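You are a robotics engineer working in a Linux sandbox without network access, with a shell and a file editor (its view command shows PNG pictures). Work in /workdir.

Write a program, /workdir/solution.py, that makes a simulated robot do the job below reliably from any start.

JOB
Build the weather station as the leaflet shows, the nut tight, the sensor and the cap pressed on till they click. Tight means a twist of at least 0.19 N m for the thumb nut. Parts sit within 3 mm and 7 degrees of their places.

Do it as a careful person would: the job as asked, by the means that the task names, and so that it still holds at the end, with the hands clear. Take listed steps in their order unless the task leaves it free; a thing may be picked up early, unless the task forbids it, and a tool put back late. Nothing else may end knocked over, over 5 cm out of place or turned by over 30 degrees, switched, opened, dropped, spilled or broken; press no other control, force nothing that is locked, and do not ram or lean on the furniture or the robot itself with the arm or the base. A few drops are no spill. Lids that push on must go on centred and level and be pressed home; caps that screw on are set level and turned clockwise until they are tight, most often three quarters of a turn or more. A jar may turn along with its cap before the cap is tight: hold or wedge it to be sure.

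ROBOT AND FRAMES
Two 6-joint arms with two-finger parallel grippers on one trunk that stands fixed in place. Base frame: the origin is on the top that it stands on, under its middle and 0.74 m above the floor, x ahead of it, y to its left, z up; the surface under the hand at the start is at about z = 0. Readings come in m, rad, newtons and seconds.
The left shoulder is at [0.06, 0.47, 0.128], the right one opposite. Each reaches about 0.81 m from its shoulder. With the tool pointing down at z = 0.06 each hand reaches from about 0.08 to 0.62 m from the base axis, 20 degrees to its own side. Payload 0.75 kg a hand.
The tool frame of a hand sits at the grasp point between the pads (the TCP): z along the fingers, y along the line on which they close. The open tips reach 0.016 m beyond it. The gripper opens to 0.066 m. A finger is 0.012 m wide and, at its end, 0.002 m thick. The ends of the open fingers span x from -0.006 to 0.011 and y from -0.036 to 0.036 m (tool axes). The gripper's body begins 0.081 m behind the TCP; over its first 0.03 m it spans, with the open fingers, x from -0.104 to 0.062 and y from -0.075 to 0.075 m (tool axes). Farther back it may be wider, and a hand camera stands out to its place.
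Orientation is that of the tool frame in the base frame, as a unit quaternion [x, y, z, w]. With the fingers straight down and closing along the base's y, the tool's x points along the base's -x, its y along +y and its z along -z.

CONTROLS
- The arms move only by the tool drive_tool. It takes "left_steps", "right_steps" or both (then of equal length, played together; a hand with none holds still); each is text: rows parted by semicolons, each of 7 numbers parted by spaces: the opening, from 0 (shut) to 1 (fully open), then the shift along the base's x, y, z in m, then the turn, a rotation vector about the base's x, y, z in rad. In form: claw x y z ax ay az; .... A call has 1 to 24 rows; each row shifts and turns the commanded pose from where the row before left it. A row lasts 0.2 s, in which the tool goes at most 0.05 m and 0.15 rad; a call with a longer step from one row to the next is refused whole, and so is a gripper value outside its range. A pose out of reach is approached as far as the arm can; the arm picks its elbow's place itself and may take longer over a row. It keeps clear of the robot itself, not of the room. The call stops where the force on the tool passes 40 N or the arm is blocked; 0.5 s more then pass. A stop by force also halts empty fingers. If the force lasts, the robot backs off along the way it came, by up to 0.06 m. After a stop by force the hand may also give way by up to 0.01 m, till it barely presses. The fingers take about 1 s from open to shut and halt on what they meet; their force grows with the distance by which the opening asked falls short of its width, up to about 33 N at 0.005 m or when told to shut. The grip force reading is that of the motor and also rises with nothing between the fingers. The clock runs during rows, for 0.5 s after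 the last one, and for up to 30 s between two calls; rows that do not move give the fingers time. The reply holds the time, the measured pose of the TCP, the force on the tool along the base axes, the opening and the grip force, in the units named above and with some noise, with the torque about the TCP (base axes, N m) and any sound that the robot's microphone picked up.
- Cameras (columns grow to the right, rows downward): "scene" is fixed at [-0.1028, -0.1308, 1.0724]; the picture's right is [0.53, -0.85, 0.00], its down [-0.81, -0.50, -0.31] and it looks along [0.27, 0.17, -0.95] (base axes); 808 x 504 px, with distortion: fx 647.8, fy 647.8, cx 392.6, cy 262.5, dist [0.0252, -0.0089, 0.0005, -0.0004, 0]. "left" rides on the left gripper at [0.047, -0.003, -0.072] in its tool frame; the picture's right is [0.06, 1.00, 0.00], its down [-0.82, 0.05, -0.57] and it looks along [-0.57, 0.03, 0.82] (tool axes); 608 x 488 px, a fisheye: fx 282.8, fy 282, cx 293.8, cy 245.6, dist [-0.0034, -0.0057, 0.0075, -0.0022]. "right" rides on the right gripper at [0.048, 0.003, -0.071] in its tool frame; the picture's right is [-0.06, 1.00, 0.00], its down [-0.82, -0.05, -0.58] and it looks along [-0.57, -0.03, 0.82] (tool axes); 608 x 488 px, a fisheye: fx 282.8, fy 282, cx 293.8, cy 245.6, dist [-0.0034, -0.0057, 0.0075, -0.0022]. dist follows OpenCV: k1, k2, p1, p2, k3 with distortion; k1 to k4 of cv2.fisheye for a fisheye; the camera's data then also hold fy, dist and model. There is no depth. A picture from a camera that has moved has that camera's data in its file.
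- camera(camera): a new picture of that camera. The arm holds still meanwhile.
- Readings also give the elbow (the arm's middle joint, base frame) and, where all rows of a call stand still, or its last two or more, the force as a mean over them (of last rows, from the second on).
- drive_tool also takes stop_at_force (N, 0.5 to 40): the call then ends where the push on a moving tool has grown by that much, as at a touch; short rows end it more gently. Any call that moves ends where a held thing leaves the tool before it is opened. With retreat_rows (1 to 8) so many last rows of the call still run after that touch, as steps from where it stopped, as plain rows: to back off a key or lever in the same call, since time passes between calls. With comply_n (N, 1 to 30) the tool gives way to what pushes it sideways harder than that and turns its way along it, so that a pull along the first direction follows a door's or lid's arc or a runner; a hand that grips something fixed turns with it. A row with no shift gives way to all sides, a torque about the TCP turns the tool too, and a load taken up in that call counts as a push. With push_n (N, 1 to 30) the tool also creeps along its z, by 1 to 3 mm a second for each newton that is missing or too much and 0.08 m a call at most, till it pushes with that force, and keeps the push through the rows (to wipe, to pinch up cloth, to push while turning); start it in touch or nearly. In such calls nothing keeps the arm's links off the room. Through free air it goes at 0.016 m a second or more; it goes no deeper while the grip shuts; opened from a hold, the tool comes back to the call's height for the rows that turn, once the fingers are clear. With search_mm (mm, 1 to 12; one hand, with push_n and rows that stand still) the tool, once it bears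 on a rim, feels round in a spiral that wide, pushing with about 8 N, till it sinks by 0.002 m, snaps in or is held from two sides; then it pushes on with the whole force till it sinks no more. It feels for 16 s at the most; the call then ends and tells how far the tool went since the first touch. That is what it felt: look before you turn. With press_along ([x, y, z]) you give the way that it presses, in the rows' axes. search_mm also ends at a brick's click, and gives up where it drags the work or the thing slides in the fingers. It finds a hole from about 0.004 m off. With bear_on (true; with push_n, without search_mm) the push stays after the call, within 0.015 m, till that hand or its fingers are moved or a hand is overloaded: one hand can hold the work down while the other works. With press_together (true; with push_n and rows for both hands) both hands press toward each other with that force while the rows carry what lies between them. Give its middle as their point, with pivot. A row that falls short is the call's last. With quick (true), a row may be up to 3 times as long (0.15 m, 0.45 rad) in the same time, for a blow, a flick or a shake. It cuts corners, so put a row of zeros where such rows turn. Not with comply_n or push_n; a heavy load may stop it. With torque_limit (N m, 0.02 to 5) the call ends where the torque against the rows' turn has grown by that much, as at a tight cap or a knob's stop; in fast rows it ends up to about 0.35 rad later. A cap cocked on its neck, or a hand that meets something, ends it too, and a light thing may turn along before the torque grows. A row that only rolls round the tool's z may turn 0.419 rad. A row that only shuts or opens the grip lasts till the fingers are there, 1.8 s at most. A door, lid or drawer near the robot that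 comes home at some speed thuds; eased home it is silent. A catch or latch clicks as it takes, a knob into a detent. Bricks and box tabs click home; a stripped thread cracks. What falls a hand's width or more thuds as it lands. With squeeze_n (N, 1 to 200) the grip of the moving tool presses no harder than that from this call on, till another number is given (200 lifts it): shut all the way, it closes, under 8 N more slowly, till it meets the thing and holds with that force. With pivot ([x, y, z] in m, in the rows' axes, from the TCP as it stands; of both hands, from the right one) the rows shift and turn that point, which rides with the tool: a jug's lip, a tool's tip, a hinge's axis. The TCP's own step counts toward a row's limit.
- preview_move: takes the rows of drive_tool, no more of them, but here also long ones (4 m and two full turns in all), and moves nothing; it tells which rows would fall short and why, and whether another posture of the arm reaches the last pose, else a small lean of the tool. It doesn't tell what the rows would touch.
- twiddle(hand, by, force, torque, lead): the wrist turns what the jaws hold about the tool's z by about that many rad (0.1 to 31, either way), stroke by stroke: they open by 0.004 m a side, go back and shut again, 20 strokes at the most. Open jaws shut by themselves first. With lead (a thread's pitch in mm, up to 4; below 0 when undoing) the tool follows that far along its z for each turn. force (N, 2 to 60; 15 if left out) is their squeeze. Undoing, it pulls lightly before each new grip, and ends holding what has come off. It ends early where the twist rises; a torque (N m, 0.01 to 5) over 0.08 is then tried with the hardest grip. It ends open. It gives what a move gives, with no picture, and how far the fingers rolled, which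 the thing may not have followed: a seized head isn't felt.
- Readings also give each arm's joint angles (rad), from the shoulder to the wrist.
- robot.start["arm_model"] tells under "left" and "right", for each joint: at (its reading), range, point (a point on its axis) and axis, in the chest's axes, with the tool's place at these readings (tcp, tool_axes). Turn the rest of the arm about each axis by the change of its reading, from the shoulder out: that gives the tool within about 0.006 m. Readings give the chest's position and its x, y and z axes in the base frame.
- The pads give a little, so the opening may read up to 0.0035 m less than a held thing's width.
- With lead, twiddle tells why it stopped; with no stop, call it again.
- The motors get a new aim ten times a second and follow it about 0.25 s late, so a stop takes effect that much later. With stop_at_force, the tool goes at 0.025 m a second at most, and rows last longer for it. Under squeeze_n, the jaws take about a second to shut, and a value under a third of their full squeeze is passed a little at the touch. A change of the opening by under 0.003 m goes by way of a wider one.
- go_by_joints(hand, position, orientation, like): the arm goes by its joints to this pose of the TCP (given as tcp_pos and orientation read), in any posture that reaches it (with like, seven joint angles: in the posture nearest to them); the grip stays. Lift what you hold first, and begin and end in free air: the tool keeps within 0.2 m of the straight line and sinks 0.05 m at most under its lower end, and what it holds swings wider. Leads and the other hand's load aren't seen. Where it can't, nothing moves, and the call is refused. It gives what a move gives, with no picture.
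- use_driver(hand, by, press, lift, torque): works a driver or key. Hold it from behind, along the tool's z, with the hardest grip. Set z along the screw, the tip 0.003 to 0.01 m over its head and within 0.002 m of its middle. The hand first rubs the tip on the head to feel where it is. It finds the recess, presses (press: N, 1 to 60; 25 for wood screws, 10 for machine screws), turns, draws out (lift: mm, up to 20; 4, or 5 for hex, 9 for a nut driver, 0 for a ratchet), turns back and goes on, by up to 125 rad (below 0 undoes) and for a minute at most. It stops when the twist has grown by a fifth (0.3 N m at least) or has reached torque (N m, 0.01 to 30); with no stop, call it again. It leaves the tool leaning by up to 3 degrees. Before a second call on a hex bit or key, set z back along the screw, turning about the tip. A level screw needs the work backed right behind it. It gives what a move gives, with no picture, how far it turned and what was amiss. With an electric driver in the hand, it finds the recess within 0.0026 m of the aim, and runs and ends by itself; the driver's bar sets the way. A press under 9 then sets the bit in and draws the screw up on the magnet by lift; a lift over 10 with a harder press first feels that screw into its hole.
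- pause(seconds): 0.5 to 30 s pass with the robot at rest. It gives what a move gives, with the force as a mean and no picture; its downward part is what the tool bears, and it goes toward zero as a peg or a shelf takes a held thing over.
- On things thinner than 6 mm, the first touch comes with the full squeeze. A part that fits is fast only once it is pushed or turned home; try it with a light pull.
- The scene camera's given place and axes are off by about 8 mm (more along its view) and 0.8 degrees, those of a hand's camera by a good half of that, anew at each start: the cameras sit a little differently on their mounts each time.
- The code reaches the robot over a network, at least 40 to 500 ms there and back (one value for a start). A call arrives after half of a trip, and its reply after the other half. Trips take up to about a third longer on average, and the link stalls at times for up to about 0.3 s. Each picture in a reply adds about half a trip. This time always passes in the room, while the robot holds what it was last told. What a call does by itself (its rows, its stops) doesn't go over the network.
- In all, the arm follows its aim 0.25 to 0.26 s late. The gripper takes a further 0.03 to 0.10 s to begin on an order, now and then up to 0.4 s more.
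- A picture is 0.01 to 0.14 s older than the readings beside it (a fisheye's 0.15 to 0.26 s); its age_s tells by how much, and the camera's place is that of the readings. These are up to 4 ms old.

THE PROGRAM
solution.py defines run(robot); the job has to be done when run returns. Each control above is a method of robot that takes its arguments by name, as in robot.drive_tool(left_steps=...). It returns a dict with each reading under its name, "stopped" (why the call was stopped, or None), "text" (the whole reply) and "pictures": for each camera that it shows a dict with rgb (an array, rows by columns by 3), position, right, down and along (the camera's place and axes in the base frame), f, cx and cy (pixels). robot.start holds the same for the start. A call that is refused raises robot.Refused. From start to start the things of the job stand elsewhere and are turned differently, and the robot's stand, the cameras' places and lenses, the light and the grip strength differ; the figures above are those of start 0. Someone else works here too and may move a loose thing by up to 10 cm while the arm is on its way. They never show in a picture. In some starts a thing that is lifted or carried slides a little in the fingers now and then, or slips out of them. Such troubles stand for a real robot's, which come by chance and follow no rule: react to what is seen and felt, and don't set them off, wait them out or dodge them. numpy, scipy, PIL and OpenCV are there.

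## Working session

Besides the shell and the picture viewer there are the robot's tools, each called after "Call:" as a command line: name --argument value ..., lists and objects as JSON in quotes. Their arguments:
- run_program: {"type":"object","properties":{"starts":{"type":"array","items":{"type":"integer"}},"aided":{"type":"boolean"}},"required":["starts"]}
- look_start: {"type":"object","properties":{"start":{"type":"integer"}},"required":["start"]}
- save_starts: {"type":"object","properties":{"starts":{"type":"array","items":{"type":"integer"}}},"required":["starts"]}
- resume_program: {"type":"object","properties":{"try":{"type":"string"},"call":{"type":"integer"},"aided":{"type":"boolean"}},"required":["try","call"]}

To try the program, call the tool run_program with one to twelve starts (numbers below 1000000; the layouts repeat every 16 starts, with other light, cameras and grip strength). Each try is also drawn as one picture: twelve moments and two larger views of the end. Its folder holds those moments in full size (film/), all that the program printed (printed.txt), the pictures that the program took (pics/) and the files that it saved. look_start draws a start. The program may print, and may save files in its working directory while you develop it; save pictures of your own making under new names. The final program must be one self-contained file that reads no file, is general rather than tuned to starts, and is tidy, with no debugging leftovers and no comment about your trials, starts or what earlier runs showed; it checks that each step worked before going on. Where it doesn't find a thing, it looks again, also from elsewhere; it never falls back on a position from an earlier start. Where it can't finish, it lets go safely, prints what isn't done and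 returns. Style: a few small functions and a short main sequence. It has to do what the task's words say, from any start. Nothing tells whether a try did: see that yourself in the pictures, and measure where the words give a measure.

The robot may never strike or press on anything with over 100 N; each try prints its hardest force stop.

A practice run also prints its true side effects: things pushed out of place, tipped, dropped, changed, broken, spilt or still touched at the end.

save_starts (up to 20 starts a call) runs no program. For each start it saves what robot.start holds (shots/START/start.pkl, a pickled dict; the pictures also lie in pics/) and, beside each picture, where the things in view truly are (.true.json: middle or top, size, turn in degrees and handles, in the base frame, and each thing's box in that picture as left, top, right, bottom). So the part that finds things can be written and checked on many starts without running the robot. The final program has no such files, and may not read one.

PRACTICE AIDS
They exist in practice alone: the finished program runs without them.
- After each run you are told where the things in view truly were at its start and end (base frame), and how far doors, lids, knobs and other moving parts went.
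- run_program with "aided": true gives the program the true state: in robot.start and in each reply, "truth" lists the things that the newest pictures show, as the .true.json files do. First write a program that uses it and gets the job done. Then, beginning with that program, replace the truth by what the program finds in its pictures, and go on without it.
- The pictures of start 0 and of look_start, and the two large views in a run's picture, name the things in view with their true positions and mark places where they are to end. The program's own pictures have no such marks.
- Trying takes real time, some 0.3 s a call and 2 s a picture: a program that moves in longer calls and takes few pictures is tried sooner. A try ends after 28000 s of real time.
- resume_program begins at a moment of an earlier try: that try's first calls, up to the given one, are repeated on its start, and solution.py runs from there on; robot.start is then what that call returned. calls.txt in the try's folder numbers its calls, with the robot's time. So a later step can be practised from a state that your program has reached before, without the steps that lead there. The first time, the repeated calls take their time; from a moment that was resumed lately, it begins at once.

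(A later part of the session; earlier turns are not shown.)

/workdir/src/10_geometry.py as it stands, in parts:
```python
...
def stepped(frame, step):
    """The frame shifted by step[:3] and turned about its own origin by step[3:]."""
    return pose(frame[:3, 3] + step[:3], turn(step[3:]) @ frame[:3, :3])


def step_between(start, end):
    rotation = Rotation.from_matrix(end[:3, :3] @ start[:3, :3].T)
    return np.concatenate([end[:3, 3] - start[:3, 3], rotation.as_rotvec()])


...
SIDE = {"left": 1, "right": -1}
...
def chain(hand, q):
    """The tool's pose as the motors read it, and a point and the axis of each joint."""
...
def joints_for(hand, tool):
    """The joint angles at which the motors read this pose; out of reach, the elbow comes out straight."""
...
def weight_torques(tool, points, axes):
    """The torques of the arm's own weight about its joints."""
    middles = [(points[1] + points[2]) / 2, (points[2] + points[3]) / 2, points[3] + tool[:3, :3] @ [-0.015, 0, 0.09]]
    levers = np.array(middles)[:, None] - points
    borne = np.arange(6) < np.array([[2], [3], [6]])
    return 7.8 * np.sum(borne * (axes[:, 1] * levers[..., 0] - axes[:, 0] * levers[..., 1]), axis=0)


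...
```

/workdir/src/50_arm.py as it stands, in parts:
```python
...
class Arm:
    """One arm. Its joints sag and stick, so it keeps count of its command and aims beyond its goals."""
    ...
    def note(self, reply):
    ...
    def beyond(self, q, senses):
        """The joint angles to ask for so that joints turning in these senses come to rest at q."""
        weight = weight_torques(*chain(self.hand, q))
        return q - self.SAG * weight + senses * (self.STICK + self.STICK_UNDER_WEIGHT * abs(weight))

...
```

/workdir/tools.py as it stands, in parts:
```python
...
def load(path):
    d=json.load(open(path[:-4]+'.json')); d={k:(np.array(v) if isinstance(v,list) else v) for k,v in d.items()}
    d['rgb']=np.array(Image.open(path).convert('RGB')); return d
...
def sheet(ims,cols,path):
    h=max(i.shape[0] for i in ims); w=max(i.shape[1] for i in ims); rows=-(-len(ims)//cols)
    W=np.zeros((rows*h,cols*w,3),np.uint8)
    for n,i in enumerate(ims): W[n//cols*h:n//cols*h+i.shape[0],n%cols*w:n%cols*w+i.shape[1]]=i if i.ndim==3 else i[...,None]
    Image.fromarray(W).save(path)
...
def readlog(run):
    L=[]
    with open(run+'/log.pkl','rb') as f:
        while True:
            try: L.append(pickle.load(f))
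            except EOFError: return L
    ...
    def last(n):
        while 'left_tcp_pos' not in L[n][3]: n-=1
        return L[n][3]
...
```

```bash
cd /workdir && ls && ls v | head -30 && cat last.sh ed.py fs.py b6.py mock.py
```

```text
__pycache__
a1.py
a2.py
a3.py
a4.py
a5.py
a6.py
a7.py
a8.py
b1.py
b2.py
b3.py
b4.py
b5.py
b6.py
build.sh
dims.py
ed.py
fitk.py
fs.py
last.sh
load.txt
mock.py
o1
o2
off.py
p.py
pics
runs
sfm.py
shots
smoke.py
solution.py
src
start0
t1.py
t2.py
t3.py
t4.py
t5.py
tools.py
v
a.png
b.png
c.png
leaf.png
sc0.png
sc1.png
sc2.png
sc3.png
#!/bin/bash
# last.sh [pattern]: dev log of the newest matching run, without the chatter
d=$(ls -d /workdir/runs/*$1* | tail -1); echo $d; grep -vE "^[0-9]+ +(settle|used|lower)" $d/dev.txt | sed 's/  */ /g' | cut -c1-${2:-260}
import glob
def rep(a,b,n=1):
    hit=[f for f in sorted(glob.glob('/workdir/src/[0-9][0-9]_*.py'))+['/workdir/src/dev.py'] if a in open(f).read()]
    assert len(hit)==1,(hit,a[:70]); s=open(hit[0]).read(); assert n==0 or s.count(a)==n,(s.count(a),a[:70]); open(hit[0],'w').write(s.replace(a,b))
def block(start,end,new):
    hit=[f for f in sorted(glob.glob('/workdir/src/[0-9][0-9]_*.py')) if start in open(f).read()]
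    assert len(hit)==1,(hit,start); s=open(hit[0]).read(); a=s.index(start); b=s.index(end,a+1) if end else len(s); open(hit[0],'w').write(s[:a]+new+s[b:])
"""contact sheet of fit overlays: fs.py run:n,n-m ..."""
from tools import *
import sys
ims=[]
for a in sys.argv[1:]:
    r,ns=a.split(':'); d=sorted(glob.glob(f'runs/*{r}'))[-1]; R=[[int(v) for v in n.split('-')] for n in ns.split(',')]
    for f in sorted(glob.glob(d+'/fits/*.jpg')):
        if any(x[0]<=int(f[-8:-4])<=x[-1] for x in R):
            im=np.array(Image.open(f)); ims+=[im[:,k:k+300] for k in range(0,im.shape[1],300)]
sheet(ims,min(4,len(ims)),'v/a.png')
from off import *
run=sorted(glob.glob('runs/*'+sys.argv[1]))[-1]; h=sys.argv[2]; a,b=map(int,sys.argv[3:5]); L=readlog(run)
for n,name,kw,r in L:
    if h+'_steps' in kw and a<=n<=b:
        R=np.array([row.split() for row in kw[h+'_steps'].split(';')],float)
        print(n,len(R),r['time_s'],'op%.0f'%(R[0,0]*66),'cmd',(R[:,1:4].sum(0)*1e3).round(1),'pos',(np.array(r[h+'_tcp_pos'])*1e3).round(1),'F',r[h+'_wrist_force'],'gap',r[h+'_finger_gap'],r[h+'_grasp_force'],r.get('heard',''))
"""kinematic mock: perfect vision; runs the planner logic on the surveyed layouts"""
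import sys,os,pickle,time,numpy as np,traceback
from scipy.spatial.transform import Rotation as Rot
G={}; exec(compile(open('/workdir/solution.py').read(),'solution.py','exec'),G)
class Fake:
    class Refused(Exception): pass
    def __init__(s):
        s.start=pickle.load(open('/workdir/shots/0/start.pkl','rb')); s.rows=0; s.cmd={}; s.mount={}; s.T={}
        for h in ('left','right'): s.start[h+'_wrist_force']=s.start[h+'_ft_torque']=np.zeros(3)
        s.r=dict(s.start,stopped=None,text='')
        for h in ('left','right'):
            s.T[h]=T=G['pose'](s.r[h+'_tcp_pos'],Rot.from_quat(s.r[h+'_orientation']).as_matrix()); q=G['joints_for'](h,T)
            s.cmd[h]=G['chain'](h,q-s.sag(h,q))[0]; s.mount[h]=G['inverse'](T)@G['stated_camera'](s.start['pictures'][h])
    def sag(s,h,q): return G['Arm'].SAG*G['weight_torques'](*G['chain'](h,q))
    def drive_tool(s,**kw):
        for h in ('left','right'):
            rows=kw[h+'_steps'].split(';') if h+'_steps' in kw else []; assert len(rows)<=24; s.rows+=len(rows)
            for row in rows:
                v=np.array(row.split(),float); assert 0<=v[0]<=1 and np.linalg.norm(v[1:4])<=.05 and np.linalg.norm(v[4:])<=.15,row
                s.cmd[h]=G['stepped'](s.cmd[h],v[1:]); s.r[h+'_finger_gap']=max(v[0]*.066,s.width)
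            q0=q=G['joints_for'](h,s.cmd[h])
            for _ in range(3): q=q0+s.sag(h,q)
            s.T[h]=T=G['chain'](h,q)[0]; s.r[h+'_tcp_pos']=T[:3,3]; s.r[h+'_orientation']=Rot.from_matrix(T[:3,:3]).as_quat()
        return dict(s.r,heard=['click'] if 'push_n' in kw else [])
    def camera(s,camera):
        C=s.T[camera]@s.mount[camera]; return {'pictures':{camera:dict(s.start['pictures'][camera],position=C[:3,3],right=C[:3,0],down=C[:3,1],along=C[:3,2])}}
    def __getattr__(s,n): return lambda **kw: dict(s.r)
def fit(views,spreads,*a,**k):
    for b in spreads: b.match=1; b.seen=300
take=G['take']
def take2(part,plan,*a,**k): R.width=G['WIDTH'][part.kind]*.001-.002; return take(part,plan,*a,**k)
def survey(arms):
    run=f'/workdir/runs/00{7 if S<24 else 8}_start{S}/'; E=pickle.load(open(run+'lev.pkl','rb'))
    for a in arms: a.model.errors=E[a.hand]; a.note(R.r)
    arms[0].things+=[G['Body'](k,p) for k,p in pickle.load(open(run+'things.pkl','rb'))]
    for a in arms[::-1]: a.withdraw()
G.update(fit=fit,survey=survey,take=take2)
for S in map(int,sys.argv[1:]):
    os.makedirs(f'/tmp/sm/{S}',exist_ok=True); os.chdir(f'/tmp/sm/{S}'); R=Fake(); R.width=0; t=time.time(); print('--',S,end=' ')
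    G['run'](R); print('calls',G['Log'].me.n,'rows',R.rows,'cpu %.0f'%(time.time()-t))
```

View /workdir/start0/pics/000_scene.png

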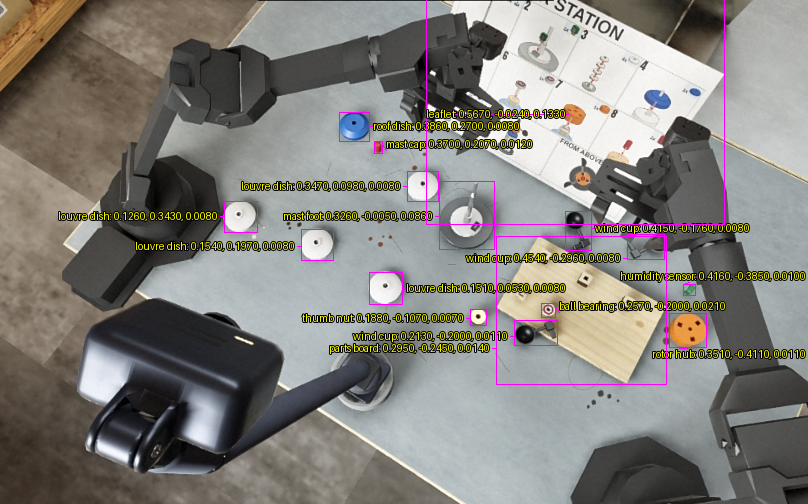

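View /workdir/v/leaf.png

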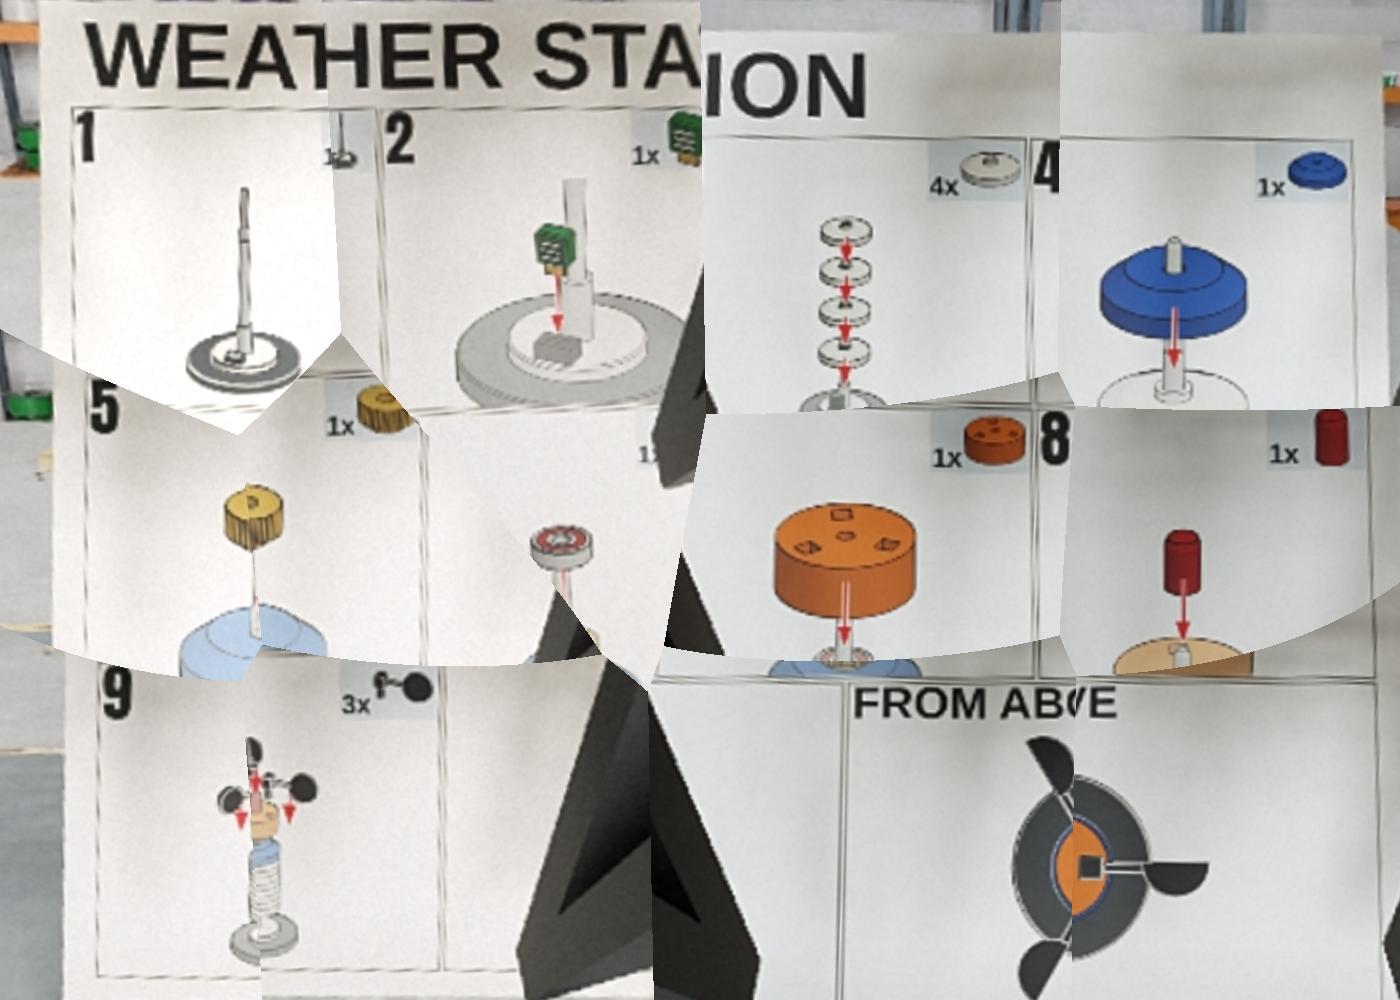

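```bash
cd /workdir; cat off.py tools.py | head -80
```

```text
from tools import *
import sys,time,os
for f in sorted(glob.glob('src/[0-8][0-9]_*.py')): exec(compile(open(f).read(),f,'exec'))
def rq(r,h): return joints_for(h,pose(r[h+'_tcp_pos'],Rot.from_quat(r[h+'_orientation']).as_matrix()))
def cq(c,h): return joints_for(h,pose(c['position'],Rot.from_matrix(np.stack([c['right'],c['down'],c['along']],1)).as_matrix())@inverse(CAMERA_MOUNT[h]))
def getviews(run,M,cam=False):
    out=[]
    for h,f,r,n in shots(run):
        c=load(f); v=View(c,M[h],cq(c,h) if cam else rq(r,h),r[h+'_finger_gap']); v.n=n; v.file=f; out.append(v)
    return out
def truth(s):
    T={}
    for c in ('scene','left','right'):
        for t in json.load(open(f'shots/{s%16}/pics/000_{c}.true.json'))['things']: T[(t['name'],tuple(t['centre']))]=t
    return list(T.values())
def draw(v,bodies,others=(),half=None,out=400,centre=None,label=''):
    O=[v.pixels(o[1]) for b in bodies for o in visible_outline(v,b,list(bodies)+list(others))]
    P=np.vstack(O) if O else v.pixels(bodies[0].pose[None,:3,3])
    c=((P.max(0)+P.min(0))/2) if centre is None else v.pixels(np.array([centre]))[0]; half=half or max(20,(P.max(0)-P.min(0)).max()/2*1.15+4); k=out/2/half
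    im=cv2.warpAffine(v.rgb,np.array([[-k,0,out/2+k*c[0]],[0,-k,out/2+k*c[1]]]),(out,out),flags=cv2.INTER_CUBIC)
    im=(255*(im/255.)**.8).astype(np.uint8)
    for p in (c-P)*k+out/2: cv2.circle(im,tuple(int(round(a)) for a in p),1,(255,0,255),-1)
    cv2.putText(im,f"{getattr(v,'n','')} {label}",(3,14),0,.45,(255,255,0)); return im
def surveyrun(s): return f'runs/00{7 if s<24 else 8}_start{s}'
def surveyed(s,name='cal'):
    M={h:ArmModel(h) for h in SIDE}
    for h,e in pickle.load(open(surveyrun(s)+f'/{name}.pkl','rb')).items(): M[h].errors=e
    return M,getviews(surveyrun(s),M)
def dimrows(v,b,alts,reach,others=()):
    """rows of slopes for each alternative shape (0.05 mm steps) and body step, and weighted misses"""
    rows=[];rhs=[];n=len(alts)
    for solid,P,O,A,px in visible_outline(v,b,[b]+list(others)):
        miss,sharp=find_edges(v,solid.colour,P,O,A,px,reach); k=b.shape.index(solid)
        C=apply(b.pose,solid.corners); Hs=(C@O.T); wgt=np.exp((Hs-Hs.max(0))/2e-6)/(length(C[:,None]-P)+1e-6); wgt/=wgt.sum(0)
        J=np.zeros((len(P),n+6))
        for j in range(n): J[:,j]=(((apply(b.pose,alts[j][k].corners)-C)@O.T)*wgt).sum(0)/.05/px
        J[:,n:]=np.hstack([O,np.cross(P-b.pose[:3,3],O)])/px[:,None]
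        w=np.sqrt(np.clip((sharp-2)/10,0,1))/(1+(miss/(reach/2.5))**2); rows.append(J*w[:,None]); rhs.append(miss*w)
    return (np.vstack(rows),np.hstack(rhs)) if rows else (np.zeros((0,n+6)),np.zeros(0))
KIND={'mast foot':'foot','louvre dish':'louvre','roof dish':'roof','ball bearing':'bearing','rotor hub':'hub','wind cup':'cup','humidity sensor':'sensor','thumb nut':'nut','mast cap':'cap','parts board':'board','leaflet':'leaflet'}
CEN={'foot':[0,0,86],'louvre':[0,0,8],'roof':[0,0,8],'bearing':[0,0,3.5],'hub':[0,0,10.5],'cup':[27,-4,0],'sensor':[0,0,10],'nut':[0,0,7],'cap':[0,0,12],'board':[0,0,13.5],'leaflet':[0,96.5,133]}
def centre(b): return apply(b.pose,np.array(CEN[b.kind])*MM)
def vs_truth(b,T):
    t=min((t for t in T if KIND[t['name']]==b.kind),key=lambda t:length(centre(b)-t['centre'])); return (centre(b)-t['centre'])*1000,t
def chartrgb(c): return (c@np.linalg.inv(HUES).T+170).clip(0,255).astype(np.uint8)
def crop(v,p,half=.045,out=220):
    k=out/2/(half*v.focal/length(v.camera[:3,3]-p)); c=v.pixels(p)
    return cv2.warpAffine(v.rgb,np.array([[-k,0,out/2+k*c[0]],[0,-k,out/2+k*c[1]]]),(out,out),flags=cv2.INTER_CUBIC)
def chartcrop(chart,p,out=220,n=30):
    i,j=((p[:2]-TABLE_GRID[0,0,:2])/CELL).astype(int); return cv2.resize(chartrgb(chart)[i-n:i+n,j-n:j+n][::-1,::-1],(out,out),interpolation=cv2.INTER_CUBIC)
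import json, numpy as np, cv2
from PIL import Image
np.set_printoptions(precision=4,suppress=True,linewidth=200)
def load(path):
    d=json.load(open(path[:-4]+'.json')); d={k:(np.array(v) if isinstance(v,list) else v) for k,v in d.items()}
    d['rgb']=np.array(Image.open(path).convert('RGB')); return d
def proj(c,P):
    P=np.asarray(P,float); q=(P-c['position'])@np.stack([c['right'],c['down'],c['along']],1)
    k=c['dist']
    if c['model']=='fisheye':
        r=np.hypot(q[...,0],q[...,1]); t=np.arctan2(r,q[...,2]); s=t*(1+k[0]*t**2+k[1]*t**4+k[2]*t**6+k[3]*t**8)/np.maximum(r,1e-12)
        x,y=q[...,0]*s,q[...,1]*s
    else:
        a,b=q[...,0]/q[...,2],q[...,1]/q[...,2]; r2=a*a+b*b; s=1+k[0]*r2+k[1]*r2**2+k[4]*r2**3
        x=a*s+2*k[2]*a*b+k[3]*(r2+2*a*a); y=b*s+k[2]*(r2+2*b*b)+2*k[3]*a*b
    return np.stack([c['f']*x+c['cx'],c['fy']*y+c['cy']],-1)
def plane(c,o,u,v,w,h,res):
    a,b=np.meshgrid((np.arange(w)-w/2)*res,(np.arange(h)-h/2)*res)
    P=np.array(o)+a[...,None]*np.array(u)+b[...,None]*np.array(v)
    m=proj(c,P).astype(np.float32); return cv2.remap(c['rgb'],m[...,0],m[...,1],cv2.INTER_CUBIC)
def sheet(ims,cols,path):
    h=max(i.shape[0] for i in ims); w=max(i.shape[1] for i in ims); rows=-(-len(ims)//cols)
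    W=np.zeros((rows*h,cols*w,3),np.uint8)
    for n,i in enumerate(ims): W[n//cols*h:n//cols*h+i.shape[0],n%cols*w:n%cols*w+i.shape[1]]=i if i.ndim==3 else i[...,None]
    Image.fromarray(W).save(path)
import pickle, glob
from scipy.spatial.transform import Rotation as Rot
def readlog(run):
    L=[]
    with open(run+'/log.pkl','rb') as f:
```

```bash
cd /workdir && export OMP_NUM_THREADS=1 && cat > c1.py <<'E'
from off import *
def say(*a): pass
run=sorted(glob.glob('runs/*'+sys.argv[1]))[-1]; L=readlog(run)
class R: start=pickle.load(open('shots/0/start.pkl','rb'))
for h in SIDE:
    a=Arm(R,h,[]); a.note(L[0][3]); cmd=a.felt_aim; D=[];E=[]
    for n,name,kw,r in L[1:]:
        if name!='drive_tool': continue
        if h+'_steps' in kw:
            if r['stopped'] or 'push_n' in kw or 'out of reach' in r['text']: break
            for row in kw[h+'_steps'].split(';'): cmd=stepped(cmd,np.array(row.split(),float)[1:])
            a.note(r); D.append(step_between(cmd,a.felt_aim)); E.append(joints_for(h,a.felt_aim)-joints_for(h,cmd))
    D=np.array(D)*1e3;E=np.array(E)*1e3; print(h,len(D),'cart mean',D.mean(0).round(1),'sd',D.std(0).round(1),'\n   joint mean',E.mean(0).round(1),'sd',E.std(0).round(1))
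E
python c1.py 013_start17; python c1.py 013_start26; grep -E "settle|used" runs/018_start17/dev.txt | sed 's/  */ /g' | head -36
```

```text
left 164 cart mean [ 2.6  1.4 -1.1 -0.4 -0.6  6.8] sd [1.6 1.6 2.4 6.1 7.3 5. ] 
   joint mean [ 5.7  2.1  2.   1.2 -6.5 -0.6] sd [ 5.3 10.1 10.1  5.9  7.9  6.4]
right 40 cart mean [-0.1  1.  -0.5 -1.  -1.5 -2.7] sd [1.2 0.8 1.5 4.7 6.2 3.6] 
   joint mean [ 3.1  2.2 -2.3  0.5 -2.4  1.1] sd [ 5.2  4.9  8.6  9.2  9.9 10.2]
left 29 cart mean [-0.6  1.2 -2.2  7.2  3.8 -2. ] sd [ 1.4  1.8  2.3 11.9  8.2  9.5] 
   joint mean [-0.4  4.8  4.8  0.5 -6.5  1.2] sd [ 7.3  9.9  4.1  6.7  6.9 10.1]
right 37 cart mean [-0.1  1.1 -1.7  0.9 -4.2 -2.4] sd [1.1 0.9 1.7 6.  8.1 5. ] 
   joint mean [ 3.8  1.5  3.3 -1.  -7.5 -0.8] sd [ 5.   6.7  8.5  9.6 10.5 11.2]
315 settle [1.95 0.42 0.73] [ 1.04 0.81 -0.01]
316 used (0, 1, 1) [ 0. 22.69 -41.15 8.54 41.12 -0.97] [ -0. 9.67 -14.11 2.36 9.73 -0.61]
316 settle [ 1.06 -0.81 -0.77] [-0.01 0.66 -0.04]
317 used (0, 1, 1) [ 0. 10.33 -14.96 1.97 10.02 0.5 ] [ 0. -6.15 3.8 -0.03 -3.77 -0.68]
317 settle [0.23 0.19 1.97] [-0.64 0.45 0.03]
318 used (0, 1, 0) [ 0. -3.91 0. 0.74 -0.06 -0.57] [-0. -2.89 0. 0.03 -1.46 -1.23]
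318 settle [-0.29 0.1 0.78] [-0.57 0.54 0.03]
327 settle [-1.72 -0.4 11.7 ] [-1.29 0.41 0.01]
328 used (0, 1, 0) [ 0. -22.73 0. -8.59 2.32 0.16] [-0. -3.1 -0. 1.2 2.27 3.8 ]
328 settle [-0.08 0.15 1.93] [-0.07 0.42 -0.25]
329 used (0, 0, 1) [ 0. -0. -6.43 -0.39 7.35 4.26] [ 0. -0. 14.78 -1.9 -9.2 6.65]
329 settle [-0.44 1.04 -3.97] [ 0.08 0.6 -0.36]
330 used (0, 0, 1) [ 0. 0. 13.17 0. -7.6 6.17] [ -0. 0. -10.47 3.05 6.34 -3.55]
330 settle [ 0.65 -0.68 2.02] [-0.22 0.24 0.16]
331 used (0, 0, 1) [ 0. 0. -6.74 0.86 2.65 -2.9 ] [-0. 0. -6.2 0.1 3.95 1.26]
331 settle [ 0.23 -0.46 1.83] [-0.15 0.33 -0.09]
332 used (0, 0, 1) [ 0. 0. -6.07 -0.42 3.79 1.45] [ 0. -0. 0.54 -3.04 -0.33 2.68]
332 settle [-0.01 0.03 0.52] [-0.16 0.49 -0.1 ]
341 settle [-2.33 2.28 12.77] [-0.69 -0.12 -0. ]
342 used (0, 1, 0) [ 0. -24.76 -0. -4.47 14.8 -0.05] [-0. 4.05 -0. 3.14 14.82 5.65]
342 settle [-0.02 -0.33 2.58] [ 0.21 -0.14 -0.42]
343 used (0, 0, 1) [ 0. 0. -8.58 -0.74 7.44 7.07] [ 0. -0. -11.09 -1.61 2.25 7.58]
343 settle [ 0.8 -1.72 3.94] [-0.27 -0.33 -0.42]
344 used (0, 0, 1) [ 0. -0. -13.12 -0.56 4.32 7.14] [-0. 0. 1.93 4.15 -3.7 -2.77]
344 settle [ 0.88 -0.05 -2.2 ] [ 0.38 -0.3 0.14]
345 used (0, 0, 1) [ 0. -0. 7.26 3.82 -9.13 -2.3 ] [ 0. -0. -3.08 4.08 -1.64 -2.54]
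345 settle [ 1.24 -0.47 2.67] [ 0.06 -0.48 0.15]
346 used (0, 0, 1) [ 0. -0. -9.01 4.33 4.38 -2.89] [-0. 0. -3.32 -6.05 1.18 2.2 ]
346 settle [-1.31 -1.28 -0.14] [ 0.02 0.17 -0.19]
347 used (0, 0, 0) [ 0. 0. 0. -8.16 -2.14 3.24] [-0. -0. 0. -1.38 2.68 2.85]
347 settle [-0.84 0.6 0.3 ] [ 0.44 -0.04 -0.18]
348 used (0, 0, 0) [ 0. 0. 0. -1.85 4.51 3.03] [-0. 0. -0. 5.46 3.45 2.08]
348 settle [ 1.27 -0.85 1.8 ] [ 0.24 -0.63 -0.17]
349 used (0, 0, 1) [ 0. 0. -6.09 3.7 -0.13 2.71] [-0. -0. -2.19 1.17 -2.03 0.27]
```

```bash
cd /workdir && export OMP_NUM_THREADS=1 && cat > c2.py <<'E'
from off import *
def say(*a): pass
class R: start=pickle.load(open('shots/0/start.pkl','rb'))
P=[[] for _ in range(6)]; A=[]
for run in sys.argv[1:]:
  L=readlog(run)
  for h in SIDE:
    a=Arm(R,h,[]); a.note(L[0][3]); cmd=a.felt_aim; last=[None]*6
    for n,name,kw,r in L[1:]:
        if name!='drive_tool' or h+'_steps' not in kw: continue
        rows=[np.array(row.split(),float)[1:] for row in kw[h+'_steps'].split(';')]
        for row in rows: prev=cmd; cmd=stepped(cmd,row)
        q0=a.q; a.note(r)
        if r['stopped'] or 'push_n' in kw or 'out of reach' in r['text']: cmd=a.felt_aim; last=[None]*6; continue
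        if len(rows)<4 or abs(rows[-2]).max()>0 or abs(rows[-1]).max()==0: continue
        c=joints_for(h,cmd); w=weight_torques(*chain(h,a.q)); s=(joints_for(h,prev)-c)/(a.STICK+a.STICK_UNDER_WEIGHT*abs(w)); res=(a.beyond(a.q,0)-c)*1e3
        far=abs(a.q-q0).max()>.4
        for j in range(6):
            if abs(s[j])>.9 and abs(res[j])<30:
                A.append((j,res[j],np.sign(s[j]),w[j],abs(a.q[j]-q0[j])))
                if last[j] and not far: P[j].append((last[j][0],res[j],last[j][1]==np.sign(s[j]),abs(a.q-q0).max()))
                last[j]=(res[j],np.sign(s[j]))
            elif far: last[j]=None
A=np.array(A); mad=lambda x:1.48*np.median(abs(x))
for j in range(6):
    p=np.array(P[j]); B=A[A[:,0]==j]; print(j,'overshoot small/mid/large',[np.median((B[:,1]*B[:,2])[(B[:,4]>a)&(B[:,4]<=b)]).round(1) for a,b in((0,.012),(.012,.08),(.08,9))],end=' ')
    for same in(1,0):
        k=p[:,2]==same; print('same' if same else 'opp',k.sum(),[mad(p[k,1]-g*p[k,0]).round(1).item() for g in(0,.4,.7,1)],end=' ')
    print()
E
python c2.py runs/013_start17 runs/013_start19 runs/013_start26 | sed 's/np.float64//g'
```

```text
0 overshoot small/mid/large [(-3.8), (0.9), (1.1)] same 48 [10.1, 7.0, 6.3, 7.3] opp 32 [5.7, 4.9, 4.5, 4.5] 
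1 overshoot small/mid/large [(-0.5), (3.3), (-1.6)] same 82 [7.5, 5.4, 3.7, 3.3] opp 40 [5.9, 5.7, 5.6, 6.7] 
2 overshoot small/mid/large [(-5.5), (1.2), (-0.2)] same 100 [8.2, 5.6, 5.5, 5.7] opp 46 [8.7, 7.9, 6.5, 6.6] 
3 overshoot small/mid/large [(-2.6), (-0.8), (-1.5)] same 89 [8.1, 5.8, 4.2, 5.1] opp 53 [4.9, 5.1, 5.2, 5.0] 
4 overshoot small/mid/large [(-1.7), (2.7), (-1.5)] same 109 [8.3, 6.8, 4.8, 4.8] opp 61 [11.9, 8.5, 6.1, 5.3] 
5 overshoot small/mid/large [(-2.1), (1.2), (-0.6)] same 98 [6.4, 5.3, 5.1, 5.3] opp 62 [6.9, 5.8, 6.1, 7.4] 
```

```bash
cd /workdir && export OMP_NUM_THREADS=1 && cat > c1.py <<'E'
from off import *
import matplotlib; matplotlib.use('Agg'); import matplotlib.pyplot as plt
def say(*a): pass
run=sorted(glob.glob('runs/*'+sys.argv[1]))[-1]; L=readlog(run)
class R: start=pickle.load(open('shots/0/start.pkl','rb'))
h='left'
a=Arm(R,h,[]); a.note(L[0][3]); cmd=a.felt_aim; D=[]
for n,name,kw,r in L[1:]:
    if name!='drive_tool': continue
    k=0
    if h+'_steps' in kw:
        if r['stopped'] or 'push_n' in kw or 'out of reach' in r['text']: break
        for row in kw[h+'_steps'].split(';'): cmd=stepped(cmd,np.array(row.split(),float)[1:]); k+=1
    a.note(r); D.append([n,k,*step_between(cmd,a.felt_aim)*1e3])
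D=np.array(D); f,ax=plt.subplots(3,1,figsize=(14,8)); ax[0].plot(D[:,0],D[:,2:5],'.-'); ax[1].plot(D[:,0],D[:,5:],'.-'); ax[2].plot(D[:,0],D[:,1],'.'); plt.tight_layout(); plt.savefig('v/a.png',dpi=80)
E
python c1.py 013_start17
```

```text
Traceback (most recent call last):
  File "/workdir/c1.py", line 2, in <module>
    import matplotlib; matplotlib.use('Agg'); import matplotlib.pyplot as plt
    ^^^^^^^^^^^^^^^^^
ModuleNotFoundError: No module named 'matplotlib'
```

View /workdir/v/a.png

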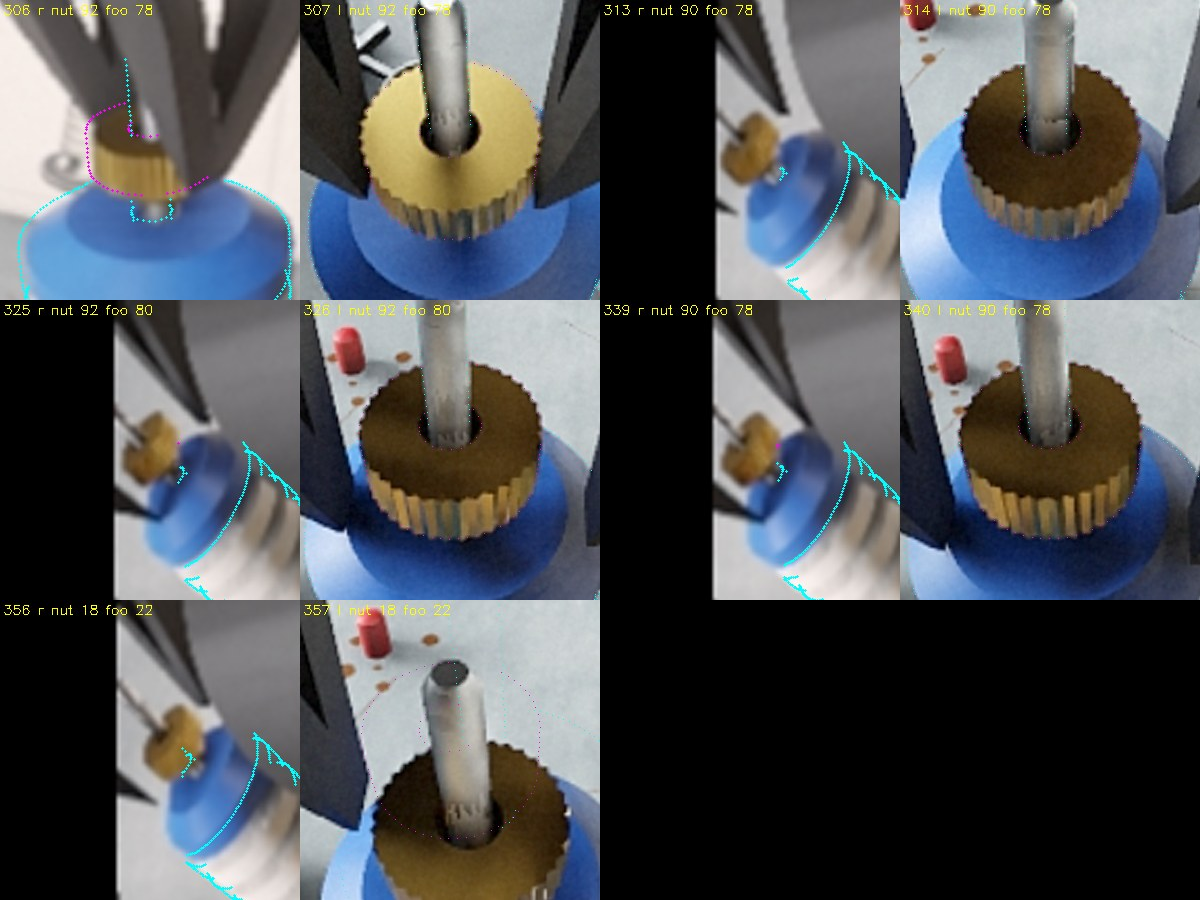

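```bash
cd /workdir && export OMP_NUM_THREADS=1 && cat >> tools.py <<'E'
def plot(x,groups,path='v/a.png',w=1100,h=200):
    ims=[]
    for Y in groups:
        Y=np.asarray(Y,float).reshape(len(x),-1); im=np.full((h,w,3),255,np.uint8); lo,hi=np.nanmin(Y),np.nanmax(Y)+1e-9; fy=lambda y:(h-6-(y-lo)/(hi-lo)*(h-12)); X=(np.array(x)-min(x))/(max(x)-min(x))*(w-50)+45
        cv2.line(im,(0,int(fy(0))),(w,int(fy(0))),(200,200,200)); cv2.line(im,(0,0),(w,0),(0,0,0))
        for y,c in zip(Y.T,[(220,0,0),(0,150,0),(0,0,230),(0,0,0),(200,0,200),(0,180,180)]):
            P=np.int32(np.c_[X,fy(y)]); cv2.polylines(im,[P],False,c,1,cv2.LINE_AA)
            for p in P: cv2.circle(im,tuple(p.tolist()),2,c,-1)
        cv2.putText(im,'%.2f'%hi,(2,14),0,.4,(0,0,0)); cv2.putText(im,'%.2f'%lo,(2,h-4),0,.4,(0,0,0)); ims.append(im)
    sheet(ims,1,path)
E
sed -i '2d;$d' c1.py; echo "D=np.array(D); plot(D[:,0],[D[:,2:5],D[:,5:],D[:,1]])" >> c1.py; python c1.py 013_start17
```

```text
(no output)
```

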